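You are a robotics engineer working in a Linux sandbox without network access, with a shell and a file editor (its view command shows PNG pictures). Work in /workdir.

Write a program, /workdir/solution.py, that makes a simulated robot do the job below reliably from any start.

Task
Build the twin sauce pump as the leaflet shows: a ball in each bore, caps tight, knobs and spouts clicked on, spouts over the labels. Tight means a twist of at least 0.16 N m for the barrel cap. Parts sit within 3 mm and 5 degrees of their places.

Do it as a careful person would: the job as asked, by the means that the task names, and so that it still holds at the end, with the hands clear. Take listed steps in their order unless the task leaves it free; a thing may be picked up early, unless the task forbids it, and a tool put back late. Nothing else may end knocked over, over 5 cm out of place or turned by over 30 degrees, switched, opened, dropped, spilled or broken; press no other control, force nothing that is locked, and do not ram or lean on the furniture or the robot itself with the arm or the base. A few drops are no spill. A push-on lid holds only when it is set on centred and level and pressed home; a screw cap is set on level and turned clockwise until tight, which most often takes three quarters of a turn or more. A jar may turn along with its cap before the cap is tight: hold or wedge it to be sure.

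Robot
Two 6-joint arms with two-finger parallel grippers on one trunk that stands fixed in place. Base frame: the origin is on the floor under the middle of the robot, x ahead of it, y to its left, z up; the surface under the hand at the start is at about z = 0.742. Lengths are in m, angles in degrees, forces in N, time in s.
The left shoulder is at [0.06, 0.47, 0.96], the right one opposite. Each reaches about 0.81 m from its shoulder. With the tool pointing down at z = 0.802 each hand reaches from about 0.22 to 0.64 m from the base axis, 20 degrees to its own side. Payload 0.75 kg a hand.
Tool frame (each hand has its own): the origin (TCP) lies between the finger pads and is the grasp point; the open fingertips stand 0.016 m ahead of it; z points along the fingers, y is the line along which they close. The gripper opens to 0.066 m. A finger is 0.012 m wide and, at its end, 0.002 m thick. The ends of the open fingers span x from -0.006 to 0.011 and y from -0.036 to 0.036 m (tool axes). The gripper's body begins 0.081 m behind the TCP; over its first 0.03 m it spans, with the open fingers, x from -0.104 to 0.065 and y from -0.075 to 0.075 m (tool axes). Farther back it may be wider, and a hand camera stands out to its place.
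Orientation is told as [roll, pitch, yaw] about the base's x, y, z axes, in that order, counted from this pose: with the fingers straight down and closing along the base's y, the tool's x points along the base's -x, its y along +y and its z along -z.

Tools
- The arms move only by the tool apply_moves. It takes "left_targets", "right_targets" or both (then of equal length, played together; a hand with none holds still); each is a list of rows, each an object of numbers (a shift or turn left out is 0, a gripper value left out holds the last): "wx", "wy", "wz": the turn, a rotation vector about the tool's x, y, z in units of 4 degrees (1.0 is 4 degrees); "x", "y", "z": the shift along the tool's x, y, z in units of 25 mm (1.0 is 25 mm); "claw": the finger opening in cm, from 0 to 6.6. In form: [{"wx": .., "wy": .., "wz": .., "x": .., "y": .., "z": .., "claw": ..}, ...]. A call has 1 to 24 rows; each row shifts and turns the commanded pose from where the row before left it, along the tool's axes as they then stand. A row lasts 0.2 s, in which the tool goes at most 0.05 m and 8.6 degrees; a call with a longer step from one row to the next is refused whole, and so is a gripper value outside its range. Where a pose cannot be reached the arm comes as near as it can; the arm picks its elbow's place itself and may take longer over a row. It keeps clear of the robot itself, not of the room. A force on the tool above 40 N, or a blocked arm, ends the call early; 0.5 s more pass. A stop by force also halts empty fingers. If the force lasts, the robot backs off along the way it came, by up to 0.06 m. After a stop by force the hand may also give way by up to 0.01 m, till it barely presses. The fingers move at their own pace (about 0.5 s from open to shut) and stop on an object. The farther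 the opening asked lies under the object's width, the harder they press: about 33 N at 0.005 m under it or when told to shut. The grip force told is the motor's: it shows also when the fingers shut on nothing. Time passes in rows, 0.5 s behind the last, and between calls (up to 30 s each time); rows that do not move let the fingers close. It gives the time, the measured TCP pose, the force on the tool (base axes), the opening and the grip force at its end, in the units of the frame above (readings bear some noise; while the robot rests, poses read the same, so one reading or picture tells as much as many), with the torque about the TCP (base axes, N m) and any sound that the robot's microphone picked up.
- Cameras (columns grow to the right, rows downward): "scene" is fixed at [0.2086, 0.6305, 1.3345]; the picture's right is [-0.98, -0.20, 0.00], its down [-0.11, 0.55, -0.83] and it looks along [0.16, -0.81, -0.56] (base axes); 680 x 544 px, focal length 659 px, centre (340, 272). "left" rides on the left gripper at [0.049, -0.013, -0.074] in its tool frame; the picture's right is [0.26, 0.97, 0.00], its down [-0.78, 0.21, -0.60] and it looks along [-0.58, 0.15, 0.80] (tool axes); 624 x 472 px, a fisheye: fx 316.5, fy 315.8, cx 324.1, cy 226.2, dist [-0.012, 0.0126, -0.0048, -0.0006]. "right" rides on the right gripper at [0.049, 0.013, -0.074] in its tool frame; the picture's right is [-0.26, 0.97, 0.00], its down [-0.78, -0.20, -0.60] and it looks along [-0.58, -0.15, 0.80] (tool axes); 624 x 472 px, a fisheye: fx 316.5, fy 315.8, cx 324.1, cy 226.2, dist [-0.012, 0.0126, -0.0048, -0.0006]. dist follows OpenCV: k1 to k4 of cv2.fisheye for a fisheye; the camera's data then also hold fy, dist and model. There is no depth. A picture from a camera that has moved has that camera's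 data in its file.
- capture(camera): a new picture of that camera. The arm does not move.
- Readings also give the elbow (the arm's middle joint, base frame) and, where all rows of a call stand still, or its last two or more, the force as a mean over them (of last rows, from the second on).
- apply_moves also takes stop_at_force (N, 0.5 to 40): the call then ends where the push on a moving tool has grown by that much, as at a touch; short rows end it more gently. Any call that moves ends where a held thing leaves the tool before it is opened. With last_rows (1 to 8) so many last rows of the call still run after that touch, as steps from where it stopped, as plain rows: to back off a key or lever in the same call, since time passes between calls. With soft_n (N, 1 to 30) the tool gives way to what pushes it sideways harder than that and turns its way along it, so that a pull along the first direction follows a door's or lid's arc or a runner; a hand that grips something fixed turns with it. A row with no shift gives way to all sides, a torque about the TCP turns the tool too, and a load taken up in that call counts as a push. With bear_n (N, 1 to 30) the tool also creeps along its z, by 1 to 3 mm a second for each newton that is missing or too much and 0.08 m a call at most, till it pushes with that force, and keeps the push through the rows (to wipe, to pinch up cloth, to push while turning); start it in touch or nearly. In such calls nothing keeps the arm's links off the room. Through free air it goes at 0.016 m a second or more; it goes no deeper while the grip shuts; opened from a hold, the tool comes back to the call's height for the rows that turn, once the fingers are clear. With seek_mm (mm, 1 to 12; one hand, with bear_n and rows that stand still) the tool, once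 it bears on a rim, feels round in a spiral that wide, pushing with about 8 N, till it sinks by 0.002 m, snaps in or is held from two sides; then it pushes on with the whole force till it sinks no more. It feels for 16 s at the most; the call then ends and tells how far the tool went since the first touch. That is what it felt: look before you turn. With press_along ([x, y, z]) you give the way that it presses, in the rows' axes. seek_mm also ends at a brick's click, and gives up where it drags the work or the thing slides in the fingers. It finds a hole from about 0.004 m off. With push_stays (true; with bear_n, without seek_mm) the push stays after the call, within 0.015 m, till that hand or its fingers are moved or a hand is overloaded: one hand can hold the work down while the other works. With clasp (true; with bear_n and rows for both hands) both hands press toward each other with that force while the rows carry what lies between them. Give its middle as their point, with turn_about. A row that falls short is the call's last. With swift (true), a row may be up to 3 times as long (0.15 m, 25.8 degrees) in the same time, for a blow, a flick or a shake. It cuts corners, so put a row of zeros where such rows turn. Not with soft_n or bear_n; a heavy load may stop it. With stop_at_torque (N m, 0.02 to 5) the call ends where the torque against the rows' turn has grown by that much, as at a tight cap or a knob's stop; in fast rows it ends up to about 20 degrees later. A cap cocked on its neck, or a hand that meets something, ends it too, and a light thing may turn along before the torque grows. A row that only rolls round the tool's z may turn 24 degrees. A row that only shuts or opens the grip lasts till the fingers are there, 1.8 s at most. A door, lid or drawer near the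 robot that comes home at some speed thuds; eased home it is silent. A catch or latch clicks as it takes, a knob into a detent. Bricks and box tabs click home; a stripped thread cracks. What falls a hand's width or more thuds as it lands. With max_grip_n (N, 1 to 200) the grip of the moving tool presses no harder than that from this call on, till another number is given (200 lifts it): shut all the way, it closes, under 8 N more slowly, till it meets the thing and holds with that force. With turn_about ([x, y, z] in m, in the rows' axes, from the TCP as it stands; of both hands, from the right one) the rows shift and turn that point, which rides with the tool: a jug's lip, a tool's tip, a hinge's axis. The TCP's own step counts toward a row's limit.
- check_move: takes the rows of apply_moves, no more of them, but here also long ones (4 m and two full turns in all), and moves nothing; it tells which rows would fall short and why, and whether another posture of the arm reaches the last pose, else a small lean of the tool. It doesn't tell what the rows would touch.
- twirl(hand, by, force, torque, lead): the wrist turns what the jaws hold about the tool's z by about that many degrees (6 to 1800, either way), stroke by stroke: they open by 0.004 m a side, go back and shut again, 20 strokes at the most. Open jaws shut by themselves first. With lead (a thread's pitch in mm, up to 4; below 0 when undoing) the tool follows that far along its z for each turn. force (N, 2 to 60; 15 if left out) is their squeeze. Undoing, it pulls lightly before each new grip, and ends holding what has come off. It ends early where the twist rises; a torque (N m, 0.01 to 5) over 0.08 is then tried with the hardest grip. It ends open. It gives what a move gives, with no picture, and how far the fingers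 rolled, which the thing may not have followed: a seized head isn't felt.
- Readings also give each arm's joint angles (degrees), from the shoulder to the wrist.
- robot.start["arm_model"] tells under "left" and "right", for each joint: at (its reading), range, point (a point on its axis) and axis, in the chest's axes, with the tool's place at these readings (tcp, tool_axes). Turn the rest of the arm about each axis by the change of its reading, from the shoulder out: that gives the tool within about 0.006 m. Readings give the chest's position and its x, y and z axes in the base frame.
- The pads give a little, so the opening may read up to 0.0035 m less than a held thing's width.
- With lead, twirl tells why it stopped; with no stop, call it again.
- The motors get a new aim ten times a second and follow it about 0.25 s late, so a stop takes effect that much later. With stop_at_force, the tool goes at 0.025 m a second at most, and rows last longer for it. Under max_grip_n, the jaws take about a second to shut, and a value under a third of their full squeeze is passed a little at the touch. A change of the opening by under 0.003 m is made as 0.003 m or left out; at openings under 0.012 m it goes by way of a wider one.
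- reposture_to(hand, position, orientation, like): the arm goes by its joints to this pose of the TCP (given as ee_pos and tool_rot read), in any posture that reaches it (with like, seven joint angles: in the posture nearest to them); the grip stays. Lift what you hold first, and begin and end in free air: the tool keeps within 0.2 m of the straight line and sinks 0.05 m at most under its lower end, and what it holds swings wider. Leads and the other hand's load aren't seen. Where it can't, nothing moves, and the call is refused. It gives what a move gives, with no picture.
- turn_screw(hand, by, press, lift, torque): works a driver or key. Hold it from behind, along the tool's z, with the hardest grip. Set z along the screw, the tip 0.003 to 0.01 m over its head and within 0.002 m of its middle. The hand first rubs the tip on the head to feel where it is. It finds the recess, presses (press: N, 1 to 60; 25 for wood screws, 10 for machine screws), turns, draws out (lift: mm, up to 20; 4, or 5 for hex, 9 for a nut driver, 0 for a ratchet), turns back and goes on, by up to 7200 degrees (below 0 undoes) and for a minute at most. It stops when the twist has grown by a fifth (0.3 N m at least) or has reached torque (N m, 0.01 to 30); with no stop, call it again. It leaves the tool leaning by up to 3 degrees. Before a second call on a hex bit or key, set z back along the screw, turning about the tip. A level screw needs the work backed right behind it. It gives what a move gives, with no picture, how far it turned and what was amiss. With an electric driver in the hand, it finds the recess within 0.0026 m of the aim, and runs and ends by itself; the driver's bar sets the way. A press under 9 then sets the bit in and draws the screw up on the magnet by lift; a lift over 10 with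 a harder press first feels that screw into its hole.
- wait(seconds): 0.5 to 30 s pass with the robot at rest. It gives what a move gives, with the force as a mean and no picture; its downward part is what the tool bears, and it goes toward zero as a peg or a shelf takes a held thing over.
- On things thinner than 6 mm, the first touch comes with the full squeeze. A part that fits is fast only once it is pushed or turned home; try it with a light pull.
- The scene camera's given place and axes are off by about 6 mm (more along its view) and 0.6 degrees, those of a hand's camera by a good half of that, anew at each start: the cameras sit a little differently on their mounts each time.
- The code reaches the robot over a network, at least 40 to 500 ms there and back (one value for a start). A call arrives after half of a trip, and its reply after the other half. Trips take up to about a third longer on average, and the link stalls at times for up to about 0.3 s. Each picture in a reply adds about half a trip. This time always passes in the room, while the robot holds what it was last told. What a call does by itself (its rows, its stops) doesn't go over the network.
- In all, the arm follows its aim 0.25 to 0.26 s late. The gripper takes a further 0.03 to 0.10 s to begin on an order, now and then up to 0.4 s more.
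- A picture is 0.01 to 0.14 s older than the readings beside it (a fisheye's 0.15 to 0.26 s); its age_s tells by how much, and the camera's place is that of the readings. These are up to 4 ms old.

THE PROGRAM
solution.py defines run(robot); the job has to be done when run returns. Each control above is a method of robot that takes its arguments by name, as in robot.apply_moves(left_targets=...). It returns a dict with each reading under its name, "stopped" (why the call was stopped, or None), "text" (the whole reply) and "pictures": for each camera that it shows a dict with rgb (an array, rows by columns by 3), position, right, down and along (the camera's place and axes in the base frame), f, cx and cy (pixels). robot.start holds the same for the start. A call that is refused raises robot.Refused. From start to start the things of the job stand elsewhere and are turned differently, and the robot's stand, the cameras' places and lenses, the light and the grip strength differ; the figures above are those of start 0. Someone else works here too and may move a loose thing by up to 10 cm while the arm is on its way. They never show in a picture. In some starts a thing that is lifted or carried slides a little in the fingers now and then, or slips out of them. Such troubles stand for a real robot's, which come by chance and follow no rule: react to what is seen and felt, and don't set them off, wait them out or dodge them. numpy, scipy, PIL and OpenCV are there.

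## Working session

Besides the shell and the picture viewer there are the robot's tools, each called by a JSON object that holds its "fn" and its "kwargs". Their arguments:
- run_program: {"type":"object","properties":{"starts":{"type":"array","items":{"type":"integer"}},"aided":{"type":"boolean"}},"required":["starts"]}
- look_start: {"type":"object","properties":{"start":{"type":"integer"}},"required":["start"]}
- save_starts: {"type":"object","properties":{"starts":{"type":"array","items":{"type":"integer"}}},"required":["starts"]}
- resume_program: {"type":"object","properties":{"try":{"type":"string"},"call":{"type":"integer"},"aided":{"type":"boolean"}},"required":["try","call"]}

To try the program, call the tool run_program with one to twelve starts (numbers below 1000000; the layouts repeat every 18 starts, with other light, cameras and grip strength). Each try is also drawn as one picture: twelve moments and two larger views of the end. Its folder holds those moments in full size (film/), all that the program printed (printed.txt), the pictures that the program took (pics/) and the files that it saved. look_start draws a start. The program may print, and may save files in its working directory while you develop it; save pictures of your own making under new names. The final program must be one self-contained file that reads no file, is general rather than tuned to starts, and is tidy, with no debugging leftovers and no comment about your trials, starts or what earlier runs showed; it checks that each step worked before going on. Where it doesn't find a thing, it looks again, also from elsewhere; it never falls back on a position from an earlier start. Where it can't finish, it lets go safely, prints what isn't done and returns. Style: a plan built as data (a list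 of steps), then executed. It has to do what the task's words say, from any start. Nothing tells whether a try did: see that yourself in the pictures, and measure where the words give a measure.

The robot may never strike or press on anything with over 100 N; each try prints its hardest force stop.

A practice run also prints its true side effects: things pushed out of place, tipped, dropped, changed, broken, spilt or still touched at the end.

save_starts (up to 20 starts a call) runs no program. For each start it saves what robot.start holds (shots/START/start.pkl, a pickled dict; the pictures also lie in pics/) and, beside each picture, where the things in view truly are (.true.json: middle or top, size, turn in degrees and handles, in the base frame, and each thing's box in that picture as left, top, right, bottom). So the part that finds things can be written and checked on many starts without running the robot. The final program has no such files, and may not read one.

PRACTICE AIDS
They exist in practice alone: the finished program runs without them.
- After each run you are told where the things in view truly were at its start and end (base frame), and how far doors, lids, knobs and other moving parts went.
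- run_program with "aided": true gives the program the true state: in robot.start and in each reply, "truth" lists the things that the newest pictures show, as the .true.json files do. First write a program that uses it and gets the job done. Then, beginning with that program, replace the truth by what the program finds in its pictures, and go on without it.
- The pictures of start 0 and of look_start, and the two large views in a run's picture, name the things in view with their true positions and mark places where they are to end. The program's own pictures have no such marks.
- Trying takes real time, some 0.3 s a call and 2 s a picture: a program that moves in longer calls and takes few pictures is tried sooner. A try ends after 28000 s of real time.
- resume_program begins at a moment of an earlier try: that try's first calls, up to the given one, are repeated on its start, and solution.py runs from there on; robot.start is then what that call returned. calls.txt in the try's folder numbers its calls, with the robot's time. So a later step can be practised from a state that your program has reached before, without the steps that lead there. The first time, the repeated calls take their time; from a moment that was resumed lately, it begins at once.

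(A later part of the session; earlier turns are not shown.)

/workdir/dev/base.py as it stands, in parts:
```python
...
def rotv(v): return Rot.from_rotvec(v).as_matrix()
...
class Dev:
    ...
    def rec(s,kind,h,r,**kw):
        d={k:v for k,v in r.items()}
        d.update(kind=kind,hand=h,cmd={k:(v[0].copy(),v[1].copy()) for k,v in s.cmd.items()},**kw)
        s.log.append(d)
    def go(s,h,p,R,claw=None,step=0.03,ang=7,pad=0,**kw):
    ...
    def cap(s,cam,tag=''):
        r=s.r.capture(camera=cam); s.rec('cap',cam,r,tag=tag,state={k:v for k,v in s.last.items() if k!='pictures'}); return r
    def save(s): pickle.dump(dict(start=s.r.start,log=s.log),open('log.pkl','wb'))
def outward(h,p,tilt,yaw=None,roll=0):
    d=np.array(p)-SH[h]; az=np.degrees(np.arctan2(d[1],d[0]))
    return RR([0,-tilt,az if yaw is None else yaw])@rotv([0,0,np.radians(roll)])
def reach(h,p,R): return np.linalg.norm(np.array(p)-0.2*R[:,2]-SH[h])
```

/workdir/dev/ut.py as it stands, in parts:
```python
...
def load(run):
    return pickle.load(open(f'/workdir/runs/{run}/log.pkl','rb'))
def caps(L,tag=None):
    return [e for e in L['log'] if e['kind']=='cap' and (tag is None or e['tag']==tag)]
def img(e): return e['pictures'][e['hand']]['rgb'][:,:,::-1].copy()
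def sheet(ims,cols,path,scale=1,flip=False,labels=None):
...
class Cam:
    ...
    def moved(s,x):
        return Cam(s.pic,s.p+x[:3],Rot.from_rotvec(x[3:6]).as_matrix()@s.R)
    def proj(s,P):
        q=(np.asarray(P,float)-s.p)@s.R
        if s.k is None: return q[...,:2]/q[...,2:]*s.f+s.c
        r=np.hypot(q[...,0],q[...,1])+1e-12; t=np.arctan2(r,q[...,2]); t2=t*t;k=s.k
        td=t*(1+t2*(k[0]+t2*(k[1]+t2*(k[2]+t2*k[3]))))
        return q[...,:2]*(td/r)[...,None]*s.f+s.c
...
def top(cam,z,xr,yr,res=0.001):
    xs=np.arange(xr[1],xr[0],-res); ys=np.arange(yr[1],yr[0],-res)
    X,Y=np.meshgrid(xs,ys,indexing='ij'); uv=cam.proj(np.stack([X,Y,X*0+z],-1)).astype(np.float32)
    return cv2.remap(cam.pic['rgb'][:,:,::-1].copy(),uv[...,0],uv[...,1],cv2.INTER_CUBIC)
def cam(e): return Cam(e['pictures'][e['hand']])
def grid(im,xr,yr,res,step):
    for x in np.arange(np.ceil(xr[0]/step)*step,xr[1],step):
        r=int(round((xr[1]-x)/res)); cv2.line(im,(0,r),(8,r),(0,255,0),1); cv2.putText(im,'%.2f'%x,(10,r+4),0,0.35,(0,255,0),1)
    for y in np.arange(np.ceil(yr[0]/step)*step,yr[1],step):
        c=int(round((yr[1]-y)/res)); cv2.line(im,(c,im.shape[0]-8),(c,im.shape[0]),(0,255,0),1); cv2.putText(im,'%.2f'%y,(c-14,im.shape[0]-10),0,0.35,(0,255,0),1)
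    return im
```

View /workdir/tmp/a.png

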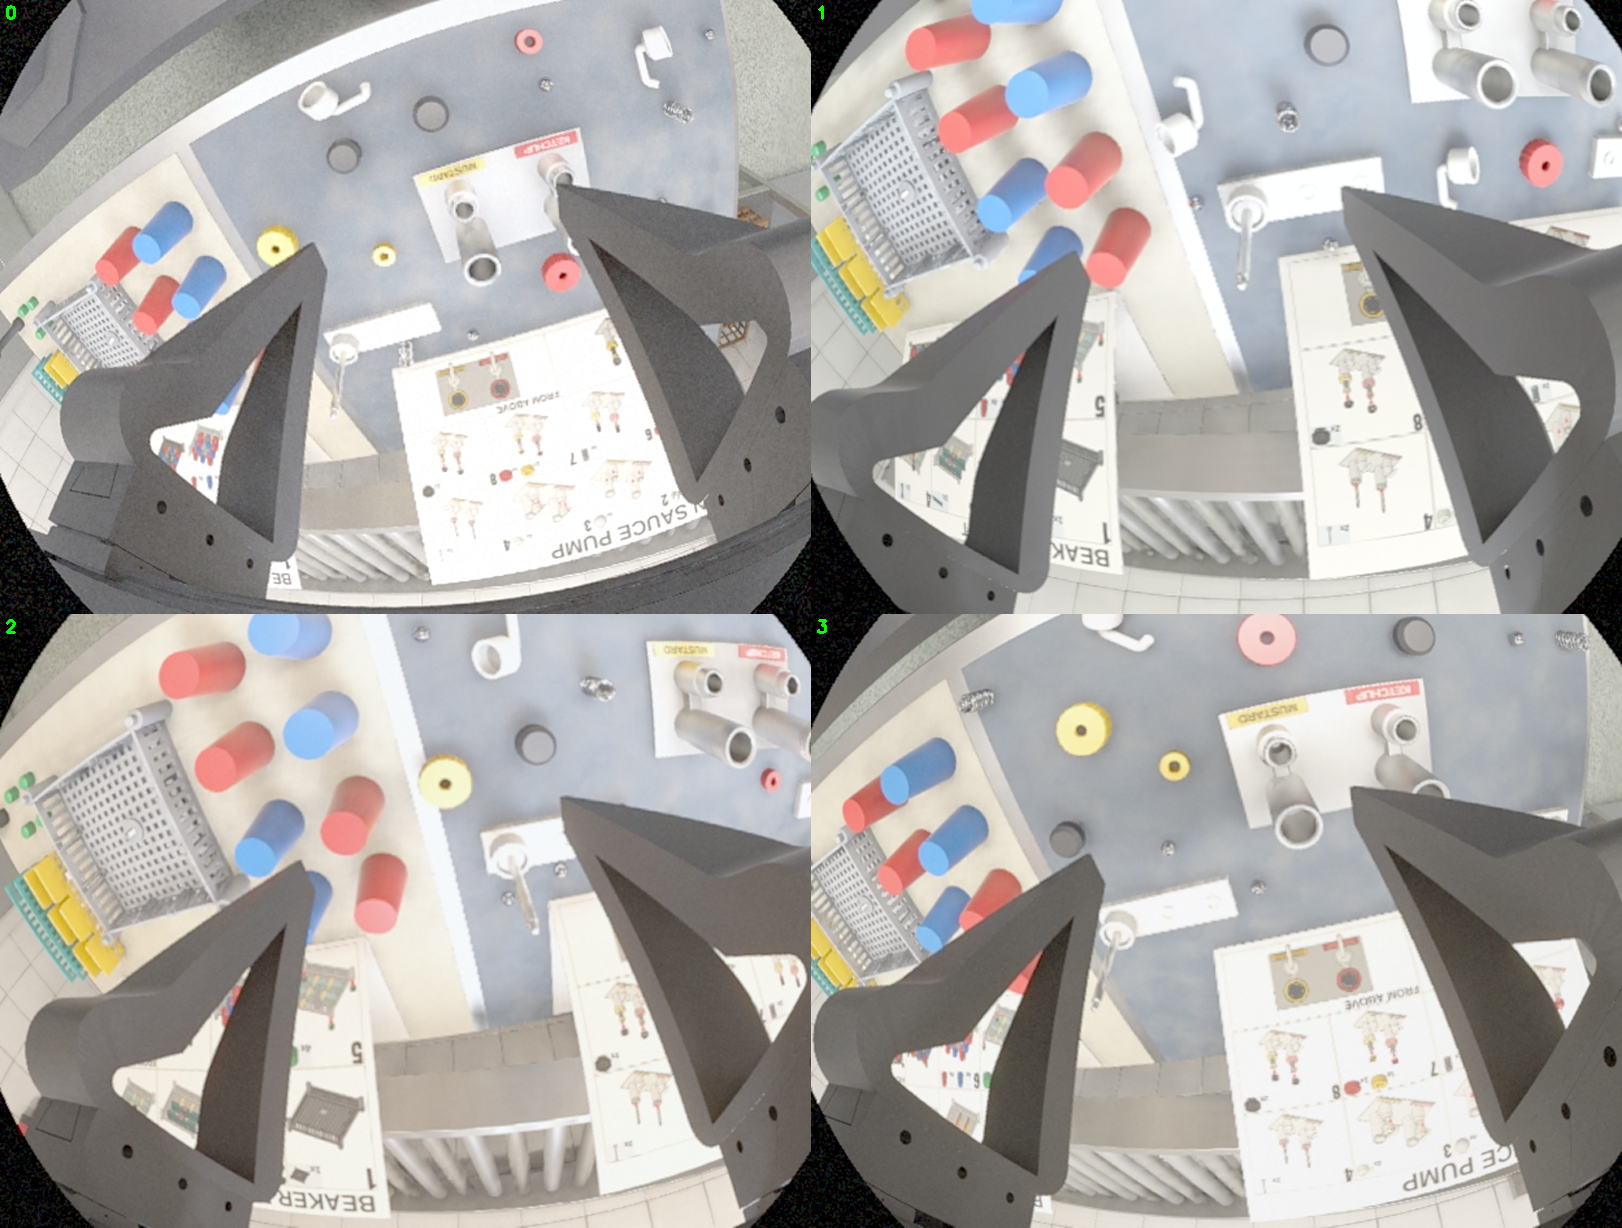

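```bash
cd /workdir/dev; python3 -c "
from ut import *
L=load('004_start0')
C=caps(L,'pump')
xr=(0.36,0.54);yr=(-0.21,0.03)
ims=[grid(top(cam(C[i]),0.745,xr,yr,0.0004),xr,yr,0.0004,0.02) for i in (2,4,7)]
sheet(ims,3,'../tmp/a.png')
sheet([img(C[6])[::-1,::-1][140:400,220:480],img(C[4])[::-1,::-1][150:450,150:400],img(C[3])[::-1,::-1][250:470,230:460]],3,'../tmp/b.png',scale=2.5)
"
```

```text
(no output)
```

View /workdir/tmp/a.png

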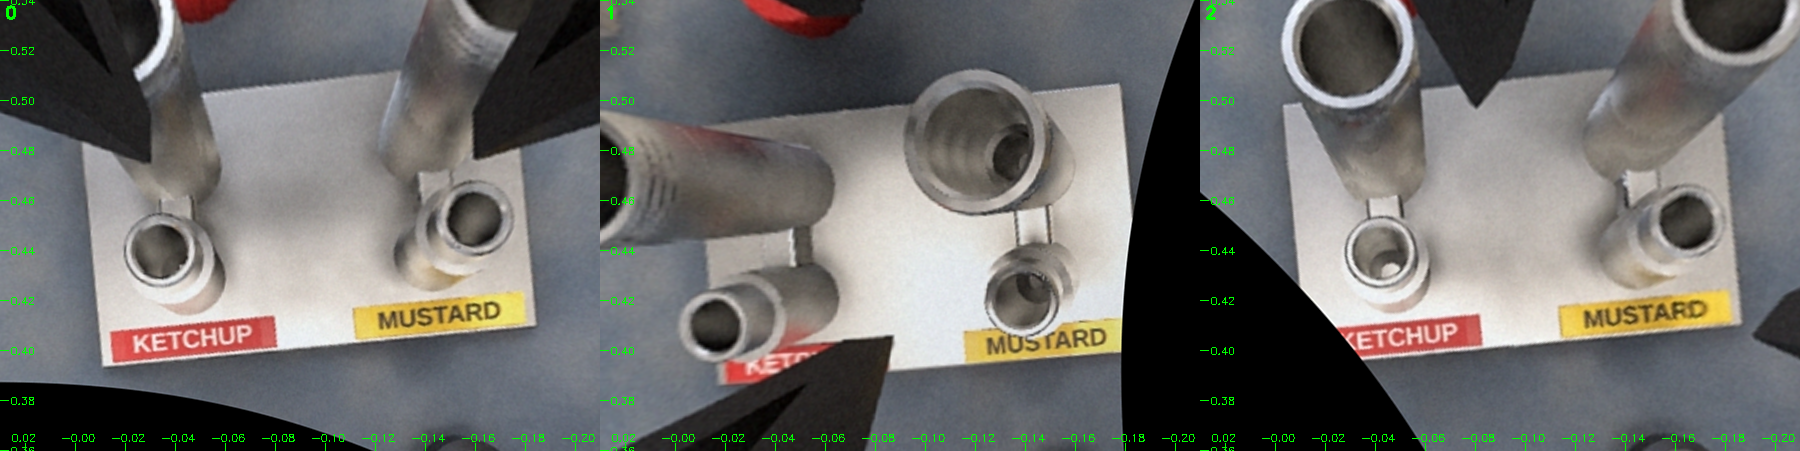

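View /workdir/tmp/b.png

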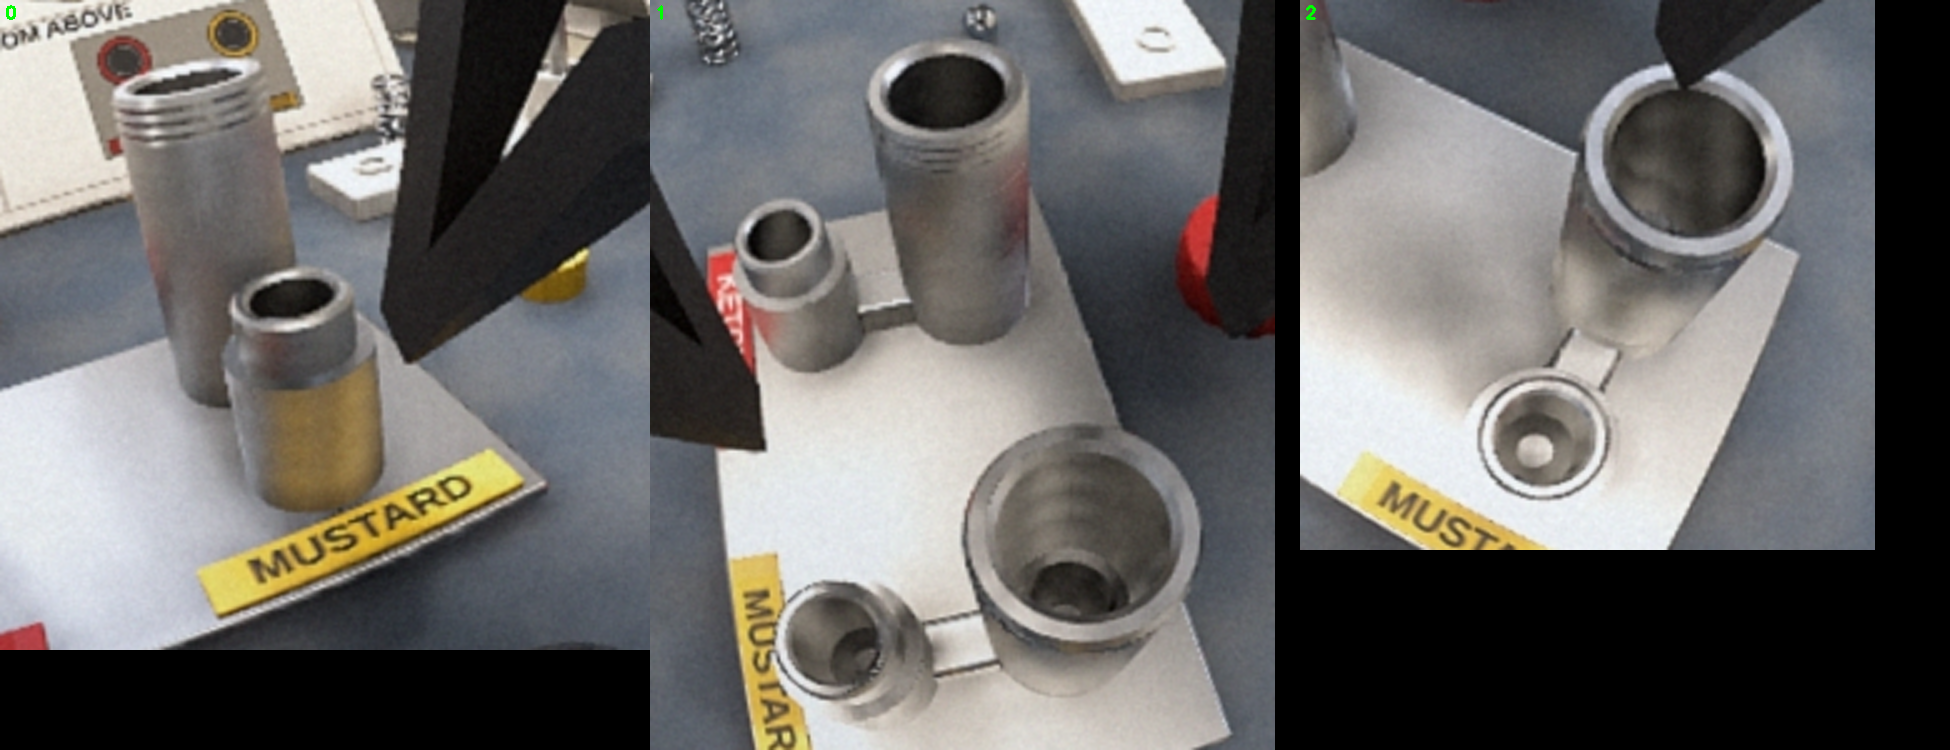

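```bash
cd /workdir; cat > dev/e2.py <<'EOF'
def run(robot):
    d=Dev(robot); rng=np.random.default_rng(int(abs(robot.start['left_ee_pos'][1])*1e4))
    pl=np.array([t['centre'] for t in robot.start['truth'] if t['name']=='plunger']); m=pl.mean(0)
    if len(pl)<2: m=pl[0]-[0,0.245*np.sign(pl[0][1]),0]
    pump=np.array([m[0]-0.125,m[1],0.76])
    park={'left':[0.27,0.40,1.02],'right':[0.27,-0.40,1.02]}
    for h,o in (('right','left'),('left','right')):
        sg=1 if h=='left' else -1
        d.go(o,park[o],[0,0,0])
        d.go(h,[0.36,sg*0.2,1.0],[0,0,0])
        for claw in (6.6,4.5,3,1.5,0):
            for k,(p,r) in enumerate((([0.46,sg*0.16,1.02],[0,-25,-sg*10]),([0.3,sg*0.3,1.0],[0,0,sg*70]))):
                d.go(h,p,r,claw=claw,pad=3); d.cap(h,'finger')
        d.go(h,[0.36,sg*0.2,1.0],[0,0,0],claw=6.6)
        n=0
        while n<22:
            p=pump+[rng.uniform(-0.16,0.06),rng.uniform(-0.14,0.14),rng.uniform(0.11,0.22)]
            tilt=rng.uniform(-5,45); roll=rng.uniform(-100,100)
            R=outward(h,p,tilt,roll=roll)
            if reach(h,p,R)>0.585 or p[0]<0.27: continue
            c=p+R@[0.049,-sg*0.013,-0.074]; v=pump-c; v/=np.linalg.norm(v)
            if v@(R@[-0.38,sg*0.1,0.92])<0.93: continue
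            body=np.array([[x,y,z] for x in(-0.11,0.07) for y in (-0.075,0.075) for z in(-0.08,-0.12)])@R.T+p
            if body[:,2].min()<0.90 or body[:,0].max()>m[0]+0.05: continue
            d.go(h,p,R,pad=3); d.cap(h,'pump'); n+=1
        # friction
        p=pump+[-0.03,sg*0.08,0.15]; R=outward(h,p,15)
        if reach(h,p,R)>0.57: R=outward(h,p,30)
        d.go(h,p,R,pad=2)
        for ax in range(3):
            e=np.eye(3)[ax]
            for k in list(range(1,8))+list(range(6,-8,-1))+list(range(-6,1)):
                d.go(h,p+e*0.003*k,R); d.log[-1]['tag']='fr%d'%ax
        for k in range(40):
            s=[0.001,0.003,0.01,0.02][k%4]
            d.go(h,d.cmd[h][0]*0.8+0.2*p+rng.normal(0,s,3)*0.7,R@rotv(rng.normal(0,s*2,3))); d.log[-1]['tag']='frr'
            if k%5==0:
                r=robot.wait(seconds=1.0); d.last=r; d.rec('wait',h,r,tag='frw')
    d.save()
EOF
cat dev/base.py dev/e2.py > solution.py
```

```text
(no output)
```

{"fn": "run_program", "kwargs": {"starts": [1,2,10], "aided": true}}

```text
start 1: the program ran to its end; ended at 492 s after 402 calls; force stops 0; side effects: none; picture: runs/005_start1/film.png
truly, at the start (base frame, m): valve ball middle [0.433, 0.308, 0.749], turned 163.0 degrees; valve ball middle [0.495, 0.086, 0.749], turned -60.0 degrees; plunger middle [0.52, 0.255, 0.815], turned 90.0 degrees; return spring middle [0.381, 0.155, 0.76], turned -91.0 degrees; portion collar middle [0.62, 0.273, 0.748], turned -95.0 degrees; valve ball middle [0.495, -0.036, 0.749], turned 85.0 degrees; valve ball middle [0.404, -0.232, 0.749], turned -165.0 degrees; plunger middle [0.52, -0.235, 0.815], turned 90.0 degrees; return spring middle [0.558, -0.059, 0.76], turned 27.0 degrees; portion collar middle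 [0.426, -0.176, 0.748], turned 151.0 degrees; barrel cap middle [0.337, 0.221, 0.75], turned 5.0 degrees; plunger knob middle [0.258, 0.115, 0.754], turned 116.0 degrees; spout middle [0.289, -0.048, 0.754], turned 28.0 degrees; barrel cap middle [0.611, -0.283, 0.75], turned 138.0 degrees; plunger knob middle [0.314, -0.144, 0.754], turned 180.0 degrees; spout middle [0.257, -0.217, 0.754], turned 180.0 degrees
truly, at the end (base frame, m): valve ball middle [0.433, 0.308, 0.749], turned 163.0 degrees; valve ball middle [0.495, 0.086, 0.749], turned -60.0 degrees; plunger middle [0.52, 0.255, 0.815], turned 90.0 degrees; return spring middle [0.381, 0.155, 0.76], turned -91.0 degrees; portion collar middle [0.62, 0.273, 0.748], turned -95.0 degrees; valve ball middle [0.495, -0.036, 0.749], turned 85.0 degrees; valve ball middle [0.404, -0.232, 0.749], turned -165.0 degrees; plunger middle [0.52, -0.235, 0.815], turned 90.0 degrees; return spring middle [0.558, -0.059, 0.76], turned 27.0 degrees; portion collar middle [0.426, -0.176, 0.748], turned 151.0 degrees; barrel cap middle [0.337, 0.221, 0.75], turned 5.0 degrees; plunger knob middle [0.258, 0.115, 0.754], turned 116.0 degrees; spout middle [0.289, -0.048, 0.754], turned 28.0 degrees; barrel cap middle [0.611, -0.283, 0.75], turned 138.0 degrees; plunger knob middle [0.314, -0.144, 0.754], turned 180.0 degrees; spout middle [0.257, -0.217, 0.754], turned 180.0 degrees

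start 2: the program ran to its end; ended at 593 s after 401 calls; force stops 0; side effects: none; picture: runs/005_start2/film.png
truly, at the start (base frame, m): valve ball middle [0.383, 0.358, 0.749], turned -102.0 degrees; valve ball middle [0.321, 0.172, 0.749], turned -111.0 degrees; plunger middle [0.52, 0.305, 0.815], turned 90.0 degrees; return spring middle [0.531, 0.004, 0.76], turned -128.0 degrees; portion collar middle [0.338, -0.078, 0.748], turned 122.0 degrees; valve ball middle [0.356, -0.069, 0.749], turned 75.0 degrees; valve ball middle [0.281, -0.184, 0.749], turned 179.0 degrees; plunger middle [0.52, -0.185, 0.815], turned 90.0 degrees; return spring middle [0.503, 0.061, 0.76], turned -19.0 degrees; portion collar middle [0.449, -0.07, 0.748], turned 79.0 degrees; barrel cap middle [0.605, 0.315, 0.75], turned 7.0 degrees; plunger knob middle [0.308, 0.099, 0.754], turned -172.0 degrees; spout middle [0.248, 0.176, 0.754], turned 90.0 degrees; barrel cap middle [0.312, 0.267, 0.75], turned 138.0 degrees; plunger knob middle [0.285, 0.024, 0.754], turned 154.0 degrees; spout middle [0.252, -0.053, 0.754], turned 36.0 degrees
truly, at the end (base frame, m): valve ball middle [0.321, 0.172, 0.749], turned -111.0 degrees; plunger middle [0.52, 0.305, 0.815], turned 90.0 degrees; portion collar middle [0.338, -0.078, 0.748], turned 122.0 degrees; valve ball middle [0.356, -0.069, 0.749], turned 75.0 degrees; valve ball middle [0.281, -0.184, 0.749], turned 179.0 degrees; plunger middle [0.52, -0.185, 0.815], turned 90.0 degrees; return spring middle [0.503, 0.061, 0.76], turned -19.0 degrees; portion collar middle [0.449, -0.07, 0.748], turned 79.0 degrees; barrel cap middle [0.605, 0.315, 0.75], turned 7.0 degrees; plunger knob middle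 [0.308, 0.099, 0.754], turned -172.0 degrees; spout middle [0.248, 0.176, 0.754], turned 90.0 degrees; barrel cap middle [0.312, 0.267, 0.75], turned 138.0 degrees; plunger knob middle [0.285, 0.024, 0.754], turned 154.0 degrees; spout middle [0.252, -0.053, 0.754], turned 36.0 degrees; twin pump body middle [0.4, 0.06, 0.785], turned -90.0 degrees; juice beaker middle [0.285, -0.388, 0.778], turned 90.0 degrees

start 10: the program ran to its end; ended at 593 s after 401 calls; force stops 0; side effects: none; picture: runs/005_start10/film.png
truly, at the start (base frame, m): valve ball middle [0.612, 0.232, 0.749], turned -147.0 degrees; valve ball middle [0.406, 0.309, 0.749], turned 126.0 degrees; plunger middle [0.57, 0.255, 0.815], turned 90.0 degrees; return spring middle [0.266, -0.081, 0.76], turned -81.0 degrees; portion collar middle [0.425, 0.169, 0.748], turned 47.0 degrees; valve ball middle [0.348, -0.019, 0.749], turned -125.0 degrees; valve ball middle [0.514, -0.277, 0.749], turned 3.0 degrees; plunger middle [0.57, -0.235, 0.815], turned 90.0 degrees; return spring middle [0.279, -0.216, 0.76], turned 117.0 degrees; portion collar middle [0.35, -0.063, 0.748], turned -162.0 degrees; barrel cap middle [0.325, 0.19, 0.75], turned -32.0 degrees; plunger knob middle [0.301, 0.274, 0.754], turned -77.0 degrees; spout middle [0.57, 0.071, 0.754], turned -111.0 degrees; barrel cap middle [0.469, -0.165, 0.75], turned -95.0 degrees; plunger knob middle [0.57, 0.001, 0.754], turned 129.0 degrees; spout middle [0.384, -0.162, 0.754], turned -87.0 degrees
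truly, at the end (base frame, m): valve ball middle [0.612, 0.232, 0.749], turned -147.0 degrees; valve ball middle [0.406, 0.309, 0.749], turned 126.0 degrees; plunger middle [0.57, 0.255, 0.815], turned 90.0 degrees; return spring middle [0.266, -0.081, 0.76], turned -81.0 degrees; portion collar middle [0.425, 0.169, 0.748], turned 47.0 degrees; valve ball middle [0.348, -0.019, 0.749], turned -125.0 degrees; valve ball middle [0.514, -0.277, 0.749], turned 3.0 degrees; plunger middle [0.57, -0.235, 0.815], turned 90.0 degrees; return spring middle [0.279, -0.216, 0.76], turned 117.0 degrees; portion collar middle [0.35, -0.063, 0.748], turned -162.0 degrees; barrel cap middle [0.325, 0.19, 0.75], turned -32.0 degrees; plunger knob middle [0.301, 0.274, 0.754], turned -77.0 degrees; spout middle [0.57, 0.071, 0.754], turned -111.0 degrees; barrel cap middle [0.469, -0.165, 0.75], turned -95.0 degrees; plunger knob middle [0.57, 0.001, 0.754], turned 129.0 degrees; spout middle [0.384, -0.162, 0.754], turned -87.0 degrees
```

```bash
cd /workdir; ls runs; df -h . | tail -1
```

```text
002_start1
003_start0
004_start0
005_start1
005_start10
005_start2
/dev/vda        252G  1.8G   80G   3% /
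```

```bash
cd /workdir/dev; python3 -c "
from ut import *
seen={}
for r in ['004_start0','005_start1','005_start2','005_start10']:
    L=load(r)
    for e in L['log']:
        for t in e.get('truth') or []:
            if t['name'] not in ('valve ball','plunger','return spring','portion collar','barrel cap','plunger knob','spout'):
                seen.setdefault((r,t['name']),t)
for k,v in seen.items(): print(k[0],v)
"; ls -la ../runs/005_start1/log.pkl; du -sh ../runs
```

```text
-rw-r--r-- 1 agent agent 61174218 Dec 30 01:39 ../runs/005_start1/log.pkl
329M	../runs
```

```bash
cd /workdir/dev; cat >> ut.py <<'EOF'
R0=np.diag([-1.,1,-1])
def RR(rpy): return Rot.from_euler('xyz',rpy,degrees=True).as_matrix()@R0
def rotv(v): return Rot.from_rotvec(v).as_matrix()
class Kin:
    def __init__(s,st,h):
        m=st['arm_model'][h]; k=[0,1,3,4,5,6]; c=np.array(st['chest position'])
        s.q0=np.radians(m['at'])[k]; s.pt=np.array(m['point'])[k]+c; s.ax=np.array(m['axis'])[k]; s.ax/=np.linalg.norm(s.ax,axis=1)[:,None]
        s.p0=np.array(m['tcp'])+c; u,_,vt=np.linalg.svd(np.array(m['tool_axes']).T); s.R0=u@vt
    def fk(s,q,full=False):
        R=np.eye(3); t=np.zeros(3); A=[];P=[]
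        for i in range(6):
            A.append(R@s.ax[i]); P.append(R@s.pt[i]+t)
            Ri=rotv(s.ax[i]*(q[i]-s.q0[i])); t=t+R@(s.pt[i]-Ri@s.pt[i]); R=R@Ri
        p=R@s.p0+t; R=R@s.R0
        if not full: return p,R
        A=np.array(A);P=np.array(P); return p,R,np.vstack([np.cross(A,p-P).T,A.T]),A,P
    def ik(s,p,R,q):
        q=q.copy()
        for _ in range(20):
            p1,R1,J,_,_=s.fk(q,True); e=np.r_[p-p1,Rot.from_matrix(R@R1.T).as_rotvec()]
            q+=np.linalg.solve(J,e)
            if np.abs(e).max()<1e-8: break
        return q
def qread(e,h): return np.radians(e[h+'_joint angles'])[[0,1,3,4,5,6]]
def pose(e,h): return np.array(e[h+'_ee_pos']),RR(e[h+'_tool_rot'])
EOF
python3 -c "import matplotlib; print(matplotlib.__version__)"; python3 -c "import numpy,scipy,cv2;print(numpy.__version__,scipy.__version__,cv2.__version__)"; pip list 2>/dev/null | head -30
python3 -c "
from ut import *
np.set_printoptions(precision=2,suppress=True,linewidth=200)
L=load('005_start1'); h='right'; K=Kin(L['start'],h)
for e in L['log']:
    if e['hand']==h and e.get('tag') in('fr0','fr2'):
        q=qread(e,h); p,R=pose(e,h); pc,Rc=e['cmd'][h]
        qm=K.ik(p,R,q); qc=K.ik(pc,Rc,q)
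        print(e['tag'],(pc*1000).round(0),((p-pc)*1000).round(1),np.degrees(qc-qm),np.degrees(q).round(1),e[h+'_ft_force'])
"
```

```text
2.3.5 1.16.1 4.12.0
fr0 [368. -70. 910.] [-2.  -0.   2.5] [-0.33  0.61 -0.55  0.47  0.34 -0.58] [52.7 22.7 88.5 -0.5 53.4  0.3] [-7.4, -8.6, -1.3]
fr0 [371. -70. 910.] [-1.6  0.4  3. ] [-0.36  0.54 -0.34  0.6   0.2  -0.68] [52.4 23.2 87.7 -0.4 53.8 -0.1] [-6.7, -9.2, -0.7]
fr0 [374. -70. 910.] [-2.5 -0.   2.2] [-0.42  0.65 -0.68  0.62  0.44 -0.74] [52.2 23.4 87.5 -0.3 53.8 -0.4] [-6.8, -8.2, -0.3]
fr0 [377. -70. 910.] [-1.4 -1.1  2.9] [-0.22  0.73 -0.68  0.55  0.35 -0.51] [51.7 23.6 87.  -0.1 54.  -1. ] [-6.6, -8.8, -1.2]
fr0 [380. -70. 910.] [-1.7 -0.8  2.1] [-0.26  0.67 -0.75  0.52  0.49 -0.43] [51.5 24.  86.5  0.  54.1 -1.3] [-7.0, -8.2, -0.8]
fr0 [383. -70. 910.] [-2.2 -0.6  0.9] [-0.33  0.63 -0.92  0.57  0.7  -0.63] [51.2 24.4 86.1  0.1 54.2 -1.6] [-6.3, -7.5, -0.5]
fr0 [386. -70. 910.] [-2.  -0.2  1.4] [-0.34  0.58 -0.75  0.57  0.58 -0.63] [50.9 24.8 85.3  0.1 54.6 -1.9] [-7.0, -8.0, -0.7]
fr0 [383. -70. 910.] [ 1.2 -0.   1.5] [-0.05  0.19 -0.08  0.48  0.31 -0.3 ] [50.9 24.9 85.2  0.1 54.6 -1.9] [2.6, 2.1, 1.2]
fr0 [380. -70. 910.] [ 2.6 -1.6 -0.8] [ 0.24 -0.12  0.03  0.32  0.09 -0.02] [51.  24.9 85.6  0.1 54.6 -1.7] [4.7, 4.4, 2.0]
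fr0 [377. -70. 910.] [ 2.5 -1.5 -3.5] [ 0.26 -0.53  0.22  0.2  -0.09  0.07] [51.2 24.9 86.1  0.1 54.5 -1.4] [7.1, 7.0, 0.9]
fr0 [374. -70. 910.] [ 1.7 -0.2 -5.1] [ 0.08 -0.84  0.45  0.25 -0.2  -0.14] [51.7 24.9 86.4  0.  54.4 -0.9] [7.0, 8.8, -1.3]
fr0 [371. -70. 910.] [ 0.6 -1.5 -7.1] [ 0.08 -0.84  0.08  0.26 -0.14 -0.15] [52.  24.6 87.3 -0.1 54.1 -0.6] [8.8, 10.9, -2.2]
fr0 [368. -70. 910.] [ 1.1 -2.  -6.7] [ 0.15 -0.8   0.09  0.26 -0.19 -0.17] [52.2 24.2 87.8 -0.2 53.9 -0.2] [9.4, 11.3, -1.8]
fr0 [365. -70. 910.] [ 1.6 -2.5 -7.1] [ 0.26 -0.81  0.02  0.19 -0.11  0.06] [52.4 23.8 88.5 -0.2 53.6  0. ] [8.6, 11.2, -0.3]
fr0 [362. -70. 910.] [ 1.7 -2.1 -6.1] [ 0.24 -0.81  0.21  0.19 -0.31  0.04] [52.7 23.5 88.8 -0.4 53.6  0.3] [9.6, 10.7, -1.3]
fr0 [359. -70. 910.] [ 2.  -1.7 -6.4] [ 0.2  -0.92  0.33  0.32 -0.31 -0.08] [53.1 23.3 89.2 -0.5 53.5  0.7] [9.0, 10.5, -2.0]
fr0 [356. -70. 910.] [ 1.8 -1.4 -6.4] [ 0.16 -0.94  0.35  0.33 -0.32 -0.12] [53.4 23.  89.6 -0.6 53.3  1.1] [8.9, 11.5, -2.1]
fr0 [353. -70. 910.] [ 2.  -1.  -6.3] [ 0.15 -1.01  0.48  0.33 -0.38 -0.13] [53.8 22.8 90.  -0.7 53.1  1.5] [8.8, 11.3, -2.2]
fr0 [350. -70. 910.] [ 1.  -1.9 -6.4] [ 0.12 -0.78  0.09  0.33 -0.22 -0.17] [54.1 22.3 90.9 -0.9 52.8  1.9] [7.9, 10.0, -2.8]
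fr0 [347. -70. 910.] [ 1.6 -1.2 -5. ] [ 0.13 -0.79  0.37  0.33 -0.39 -0.15] [54.4 21.9 91.1 -1.  52.8  2.3] [8.3, 10.5, -2.3]
fr0 [344. -70. 910.] [ 2.  -1.7 -5.3] [ 0.16 -0.78  0.29  0.44 -0.33 -0.18] [54.7 21.6 91.7 -1.1 52.5  2.6] [7.9, 11.2, -1.1]
fr0 [347. -70. 910.] [-1.  -1.8 -5.2] [-0.15 -0.46 -0.2   0.54 -0.16 -0.55] [54.7 21.6 91.8 -1.1 52.5  2.6] [0.1, 2.1, -2.4]
fr0 [350. -70. 910.] [-0.6 -2.5 -3.5] [-0.09 -0.11 -0.46  0.63  0.05 -0.45] [54.3 21.5 91.5 -1.1 52.5  2.1] [-2.0, -2.7, -3.1]
fr0 [353. -70. 910.] [-0.7 -2.4 -1.4] [-0.07  0.25 -0.68  0.52  0.31 -0.36] [54.  21.5 91.2 -1.  52.5  1.7] [-3.3, -4.4, -2.6]
fr0 [356. -70. 910.] [-1.1 -1.5  1. ] [-0.18  0.55 -0.74  0.56  0.47 -0.49] [53.8 21.5 90.7 -0.9 52.5  1.5] [-5.7, -8.8, -1.7]
fr0 [359. -70. 910.] [-1.7 -1.2  2.2] [-0.26  0.72 -0.77  0.59  0.45 -0.58] [53.6 21.7 90.2 -0.8 52.7  1.2] [-6.0, -8.1, 0.0]
fr0 [362. -70. 910.] [-1.4 -1.5  1.7] [-0.2   0.69 -0.84  0.56  0.54 -0.51] [53.2 22.1 89.7 -0.7 52.9  0.8] [-6.4, -7.8, -0.4]
fr0 [365. -70. 910.] [-0.8 -1.9  1.8] [-0.11  0.64 -0.72  0.53  0.38 -0.4 ] [52.8 22.4 89.2 -0.5 53.1  0.4] [-7.3, -8.5, -1.2]
fr2 [365. -70. 913.] [ 0.4 -1.6 -0.4] [ 0.07  0.21 -0.44  0.25  0.33 -0.16] [52.6 22.6 88.6 -0.3 53.7  0.2] [-6.3, -5.8, -2.7]
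fr2 [365. -70. 916.] [ 1.  -0.9 -0.9] [ 0.07  0.01 -0.22  0.25  0.31 -0.15] [52.6 22.6 88.1 -0.3 54.3  0.2] [-5.2, -5.2, -2.3]
fr2 [365. -70. 919.] [ 0.5 -1.7 -3.6] [ 0.04 -0.16 -0.44  0.38  0.4  -0.25] [52.6 22.6 88.  -0.3 54.6  0.2] [-3.3, -5.0, -3.7]
fr2 [365. -70. 922.] [ 0.7 -1.2 -4.3] [ 0.02 -0.35 -0.26  0.38  0.31 -0.27] [52.6 22.6 87.5 -0.3 55.3  0.2] [-3.2, -4.0, -3.1]
fr2 [365. -70. 925.] [ 0.3 -1.7 -7.2] [ 0.02 -0.59 -0.42  0.38  0.4  -0.27] [52.6 22.6 87.5 -0.3 55.5  0.2] [-0.7, -0.7, -4.3]
fr2 [365. -70. 928.] [-0.2 -2.9 -9.5] [ 0.06 -0.67 -0.7   0.36  0.47 -0.22] [52.6 22.6 87.3 -0.3 56.1  0.2] [0.2, -0.2, -5.5]
fr2 [365. -70. 931.] [ -0.3  -2.7 -10.9] [ 0.04 -0.87 -0.62  0.37  0.39 -0.24] [52.6 22.6 87.  -0.3 56.6  0.2] [0.8, 0.4, -6.4]
fr2 [365. -70. 928.] [-0.3 -2.6 -7.6] [ 0.03 -0.69 -0.25  0.37 -0.17 -0.25] [52.6 22.5 87.  -0.3 56.6  0.2] [4.3, 5.7, -1.7]
fr2 [365. -70. 925.] [ 0.8 -1.4 -4.3] [ 0.05 -0.5   0.03  0.37 -0.13 -0.23] [52.6 22.5 87.  -0.3 56.1  0.2] [6.1, 6.3, -0.5]
fr2 [365. -70. 922.] [ 1.2 -0.4 -1.1] [ 0.01 -0.26  0.22  0.38 -0.17 -0.28] [52.6 22.5 87.  -0.3 55.8  0.2] [5.1, 5.4, 1.4]
fr2 [365. -70. 919.] [ 1.3 -0.   1.1] [ 0.03 -0.07  0.34  0.26 -0.27 -0.18] [52.7 22.5 87.2 -0.3 55.3  0.3] [4.5, 5.1, 2.1]
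fr2 [365. -70. 916.] [1.3 0.5 3.1] [-0.    0.1   0.43  0.27 -0.33 -0.23] [52.7 22.5 87.4 -0.4 54.9  0.3] [3.5, 3.7, 3.3]
fr2 [365. -70. 913.] [1.5 0.8 5. ] [-0.05  0.33  0.39  0.41 -0.23 -0.36] [52.7 22.5 87.7 -0.4 54.3  0.3] [2.4, 2.0, 3.9]
fr2 [365. -70. 910.] [0.9 0.1 5.3] [-0.06  0.52  0.15  0.42 -0.17 -0.37] [52.7 22.5 88.2 -0.4 53.7  0.3] [1.8, 3.2, 3.5]
fr2 [365. -70. 907.] [1.2 0.3 5.6] [-0.04  0.54  0.16  0.41 -0.1  -0.36] [52.7 22.7 88.6 -0.4 53.1  0.3] [0.2, 0.9, 3.9]
fr2 [365. -70. 904.] [0.8 0.1 5.8] [-0.02  0.69 -0.06  0.29  0.06 -0.27] [52.7 22.8 89.  -0.4 52.6  0.3] [0.3, 0.5, 4.1]
fr2 [365. -70. 901.] [1.4 0.7 5.9] [-0.01  0.5   0.29  0.28 -0.19 -0.25] [52.7 23.2 89.  -0.4 52.2  0.4] [0.4, 0.4, 3.6]
fr2 [365. -70. 898.] [1.6 1.2 6.1] [-0.07  0.43  0.45  0.43 -0.28 -0.41] [52.7 23.5 89.  -0.4 51.9  0.4] [0.2, 0.4, 3.1]
fr2 [365. -70. 895.] [1.6 1.3 6.2] [-0.08  0.48  0.36  0.44 -0.15 -0.42] [52.7 23.7 89.3 -0.4 51.4  0.4] [1.2, 0.8, 3.8]
fr2 [365. -70. 892.] [1.5 1.3 6.2] [-0.09  0.5   0.33  0.44 -0.14 -0.44] [52.7 23.9 89.6 -0.4 50.9  0.4] [0.6, 0.3, 4.2]
fr2 [365. -70. 889.] [1.8 1.6 6.5] [-0.08  0.46  0.47  0.44 -0.23 -0.43] [52.7 24.2 89.8 -0.4 50.4  0.4] [0.3, 0.4, 4.0]
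fr2 [365. -70. 892.] [1.6 1.3 3.2] [-0.08  0.21  0.21  0.44  0.18 -0.43] [52.7 24.2 89.8 -0.4 50.5  0.4] [-1.2, -2.8, 0.3]
fr2 [365. -70. 895.] [ 0.8  0.3 -0.1] [-0.08 -0.03 -0.01  0.44  0.24 -0.43] [52.7 24.2 89.8 -0.4 50.9  0.4] [-1.0, -1.6, -1.1]
fr2 [365. -70. 898.] [-0.3 -1.1 -3.7] [-0.09 -0.2  -0.4   0.44  0.4  -0.43] [52.7 24.2 89.8 -0.4 51.3  0.4] [-0.9, -1.7, -1.7]
fr2 [365. -70. 901.] [-1.  -1.9 -6.6] [-0.1  -0.45 -0.53  0.44  0.38 -0.43] [52.7 24.1 89.7 -0.4 51.8  0.4] [-0.6, -1.9, -4.9]
fr2 [365. -70. 904.] [-0.4 -1.5 -7.3] [-0.07 -0.66 -0.3   0.42  0.26 -0.39] [52.7 24.1 89.3 -0.4 52.3  0.3] [0.6, 0.9, -5.5]
fr2 [365. -70. 907.] [-0.6 -2.  -9.7] [-0.05 -0.9  -0.35  0.41  0.25 -0.37] [52.7 24.1 89.1 -0.4 52.8  0.3] [-0.5, 0.3, -6.5]
fr2 [365. -70. 910.] [ -1.2  -2.5 -10.9] [-0.07 -0.95 -0.48  0.42  0.23 -0.39] [52.7 24.  89.  -0.4 53.3  0.3] [0.9, 2.0, -6.0]Traceback (most recent call last):
  File "<string>", line 1, in <module>
    import matplotlib; print(matplotlib.__version__)
    ^^^^^^^^^^^^^^^^^
ModuleNotFoundError: No module named 'matplotlib'
```

```bash
cd /workdir/dev; cat > fit0.py <<'EOF'
from ut import *
from scipy.optimize import least_squares
from scipy.ndimage import map_coordinates
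PAR=dict(px0=-0.055,px1=0.055,py=0.09,pz=0.003,lx0=-0.054,lx1=-0.040,ly0=0.017,ly1=0.085,lz=0.004,
  bx=0.025,by=0.05,br=0.018,bi=0.0135,bh=0.086,bc=0.002,ox=-0.02,orr=0.016,oh1=0.038,nr=0.0125,oh=0.052,oi=0.0085,oc=0.001)
def seg(a,b,n):
    a=np.array(a,float);b=np.array(b,float); t=(np.arange(n)+0.5)/n; return a+t[:,None]*(b-a),np.tile((b-a)/np.linalg.norm(b-a),(n,1))
def circ(x,y,z,r,n):
    a=np.arange(n)*2*np.pi/n; return np.c_[x+r*np.cos(a),y+r*np.sin(a),z+0*a],np.c_[-np.sin(a),np.cos(a),0*a]
def sides(x,y,r,z0,z1,eye,n):
    d=eye[:2]-[x,y]; D=np.linalg.norm(d); a0=np.arctan2(d[1],d[0]); da=np.arccos(min(r/D,1)); o=[]
    for s in(-1,1):
        q=[x+r*np.cos(a0+s*da),y+r*np.sin(a0+s*da)]; o.append(seg(q+[z0],q+[z1],n))
    return o
def contours(P,eye):
    g=type('g',(),P); o=[]
    def add(name,c): o.append((name,)+c)
    cs=[(g.px0,-g.py),(g.px1,-g.py),(g.px1,g.py),(g.px0,g.py)]
    for i in range(4): add('plate',seg(cs[i]+(g.pz,),cs[(i+1)%4]+(g.pz,),30))
    for s in(-1,1):
        cs=[(g.lx0,s*g.ly0),(g.lx1,s*g.ly0),(g.lx1,s*g.ly1),(g.lx0,s*g.ly1)]
        for i in range(4): add('label',seg(cs[i]+(g.lz,),cs[(i+1)%4]+(g.lz,),[5,20][i%2]))
        y=s*g.by
        add('bi',circ(g.bx,y,g.bh-g.bc,g.bi,36)); add('bo',circ(g.bx,y,g.bh,g.br-0.0005,36)); add('bb',circ(g.bx,y,g.pz,g.br,24))
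        for c in sides(g.bx,y,g.br,g.pz,g.bh-0.012,eye,14): add('bs',c)
        add('oi',circ(g.ox,y,g.oh-g.oc,g.oi,24)); add('oo',circ(g.ox,y,g.oh-0.0005,g.nr,24)); add('ob',circ(g.ox,y,g.pz,g.orr,24)); add('osh',circ(g.ox,y,g.oh1,g.orr,24))
        for c in sides(g.ox,y,g.orr,g.pz,g.oh1,eye,8): add('os',c)
        for c in sides(g.ox,y,g.nr,g.oh1+0.002,g.oh-0.001,eye,4): add('ns',c)
    return np.concatenate([[a[0]]*len(a[1]) for a in o]),np.vstack([a[1] for a in o]),np.vstack([a[2] for a in o])
def visible(P,pts,eye,names):
    g=type('g',(),P); ok=np.ones(len(pts),bool); d=eye-pts
    for s in(-1,1):
        for x,r,z0,z1,nm in((g.bx,g.br,0,g.bh,'bi'),(g.ox,g.orr,0,g.oh1,''),(g.ox,g.nr,0,g.oh,'oi')):
            own=(names==nm)&(pts[:,1]*s>0)
            o=pts[:,:2]-[x,s*g.by]; a=(d[:,:2]**2).sum(1); b=(o*d[:,:2]).sum(1); c=(o*o).sum(1)-(r-0.0008)**2
            D=b*b-a*c; sq=np.sqrt(np.maximum(D,0)); t0=np.maximum((-b-sq)/a,0); t1=np.minimum((-b+sq)/a,(z1-0.001-pts[:,2])/d[:,2])
            ok&=~((D>0)&(t1>t0))|own
            if nm: # near side of the bore's inner rim is hidden behind the chamfer for slanted views
                ok&=~(own&((o*d[:,:2]).sum(1)/np.linalg.norm(o,axis=1)>0.8*d[:,2]))
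    return ok
def prep(rgb): return cv2.GaussianBlur(np.sqrt(rgb.astype(np.float32)/255),(0,0),0.8)
def search(I,uv,n,k):
    s=np.arange(-k-1,k+1.01,0.5); g=(uv[:,None]+s[None,:,None]*n[:,None]).astype(np.float32); t=np.c_[-n[:,1],n[:,0]].astype(np.float32)
    pr=sum(cv2.remap(I,g[...,0]+a*t[:,None,0],g[...,1]+a*t[:,None,1],cv2.INTER_LINEAR,borderMode=cv2.BORDER_REPLICATE) for a in(-1.5,0,1.5))/3
    G=np.linalg.norm(pr[:,2:]-pr[:,:-2],axis=2); s=s[1:-1]
    pk=(G[:,1:-1]>=G[:,:-2])&(G[:,1:-1]>G[:,2:]); sc=np.sqrt(G[:,1:-1])*pk*np.exp(-0.5*(s[1:-1]/(0.7*k))**2); i=sc.argmax(1)+1; r=np.arange(len(uv))
    a,b,c=G[r,i-1],G[r,i],G[r,i+1]; off=s[i]+0.5*0.5*(a-c)/np.minimum(a-2*b+c,-1e-9)
    return off,b*(sc.max(1)>0)
def measure(P,c,I,mask,k):
    nm,pts,T=contours(P,c.p); uv=c.proj(pts); t=c.proj(pts+1e-4*T)-uv; t/=np.linalg.norm(t,axis=1)[:,None]; n=np.c_[-t[:,1],t[:,0]]
    ok=visible(P,pts,c.p,nm)&(uv[:,0]>3)&(uv[:,0]<620)&(uv[:,1]>3)&(uv[:,1]<468)
    ui=np.clip(uv.round().astype(int),0,[623,471]); ok&=~mask[ui[:,1],ui[:,0]]
    off,st=search(I,uv,n,k); ok&=st>0.02
    idx=np.flatnonzero(ok); return idx,(uv+n*off[:,None])[idx],n[idx],np.minimum(st[idx]/0.08,1)
def resid(P,c,m): return ((c.proj(contours(P,c.p)[1][m[0]])-m[1])*m[2]).sum(1)*m[3]
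def fitpose(P,c,I,mask,ks):
    for k in ks:
        m=measure(P,c,I,mask,k)
        r=least_squares(lambda x:resid(P,c.moved(x*1e-3),m),np.zeros(6),loss='cauchy',f_scale=max(k/6,0.4),max_nfev=8); c=c.moved(r.x*1e-3)
    return c,m
def draw(P,c,im):
    nm,pts,T=contours(P,c.p); ok=visible(P,pts,c.p,nm)
    for u in c.proj(pts[ok]): cv2.circle(im,tuple((u*16).round().astype(int)),10,(0,255,0),-1,cv2.LINE_AA,4)
    return im
def fingermask(ims):
    m=np.percentile(np.array([i.mean(2) for i in ims]),85,axis=0)<85
    return cv2.dilate(cv2.morphologyEx(m.astype(np.uint8),cv2.MORPH_OPEN,np.ones((5,5))),np.ones((11,11)))>0
def labels(rgb):
    hsv=cv2.cvtColor(rgb,cv2.COLOR_RGB2HSV).astype(int); H,S,V=hsv[...,0],hsv[...,1],hsv[...,2]
    return ((H<8)|(H>170))&(S>90)&(V>90),(H>17)&(H<35)&(S>80)&(V>120)
def coarse(P,c,rgb,mask):
    # planar search on the label colours
    red,yel=[cv2.morphologyEx(a.astype(np.uint8),cv2.MORPH_CLOSE,np.ones((5,5))).astype(np.float32) for a in labels(rgb)]
    xs=np.arange(-0.12,0.04,0.001); ys=np.arange(-0.16,0.16,0.001); X,Y=np.meshgrid(xs,ys,indexing='ij'); best=(-1e9,)
    for a in np.radians(np.arange(-8,8.1,1.5)):
      for dz in(-0.012,0,0.012):
        c2=Cam(c.pic,rotv([0,0,a])@c.p+[0,0,dz],rotv([0,0,a])@c.R); uv=c2.proj(np.stack([X,Y,X*0+0.004],-1)).astype(np.float32)
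        sc=0
        for im,s in((red,1),(yel,-1)):
            T=np.zeros((30,190),np.float32); T[:,(95 if s>0 else 0):(190 if s>0 else 95)]=-0.7; T[8:22,95+min(s*17,s*85):95+max(s*17,s*85)]=1
            sc=sc+cv2.matchTemplate(cv2.remap(im,uv[...,0],uv[...,1],cv2.INTER_LINEAR),T,cv2.TM_CCORR)
        i,j=np.unravel_index(sc.argmax(),sc.shape)
        if sc[i,j]>best[0]: best=(sc[i,j],Cam(c.pic,c2.p-[xs[i+8]-P['lx0'],ys[j+95],0],c2.R))
    return best
EOF
cat > t1.py <<'EOF'
from fit0 import *
V=[]
for run,org in(('005_start1',(0.40,0.01)),('005_start2',(0.40,0.06)),('005_start10',(0.45,0.01))):
    L=load(run)
    for h in('left','right'):
        C=[e for e in caps(L,'pump') if e['hand']==h]; mask=fingermask([img(e) for e in C])
        for e in C:
            c0=cam(e); c0.p=c0.p-np.r_[org,0.742]; rgb=c0.pic['rgb']
            sc,c=coarse(PAR,c0,rgb,mask); I=prep(rgb)
            c,m=fitpose(PAR,c,I,mask,[10,8,6,4,3])
            V.append(dict(run=run,h=h,org=np.r_[org,0.742],c0=c0,c=c,mask=mask,sc=sc,state=e['state'],res=np.mean(np.abs(resid(PAR,c,m))<0.7),n=len(m[0]),start={k:v for k,v in L['start'].items() if k!='pictures'}))
pickle.dump(V,open('V.pkl','wb'))
print([(int(v['sc']),round(v['res'],2)) for v in V[::4]])
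sheet([draw(PAR,v['c'],v['c'].pic['rgb'][:,:,::-1].copy()) for v in V[::15]],3,'../tmp/a.png',flip=True)
EOF
time python3 t1.py
```

```text
[(1658, np.float64(0.66)), (799, np.float64(0.63)), (1540, np.float64(0.62)), (1737, np.float64(0.63)), (1572, np.float64(0.61)), (985, np.float64(0.58)), (1544, np.float64(0.63)), (1703, np.float64(0.63)), (1551, np.float64(0.61)), (1700, np.float64(0.65)), (1494, np.float64(0.63)), (1455, np.float64(0.56)), (1426, np.float64(0.61)), (631, np.float64(0.56)), (1293, np.float64(0.64)), (1356, np.float64(0.61)), (1202, np.float64(0.54)), (1361, np.float64(0.66)), (1416, np.float64(0.67)), (1387, np.float64(0.6)), (1654, np.float64(0.59)), (1269, np.float64(0.59)), (956, np.float64(0.54)), (1526, np.float64(0.63)), (854, np.float64(0.6)), (1630, np.float64(0.65)), (1344, np.float64(0.61)), (1511, np.float64(0.52)), (897, np.float64(0.59)), (1530, np.float64(0.6)), (1713, np.float64(0.68)), (1606, np.float64(0.6)), (1208, np.float64(0.58))]
real	0m52.853s
user	0m52.239s
sys	0m0.800s
```

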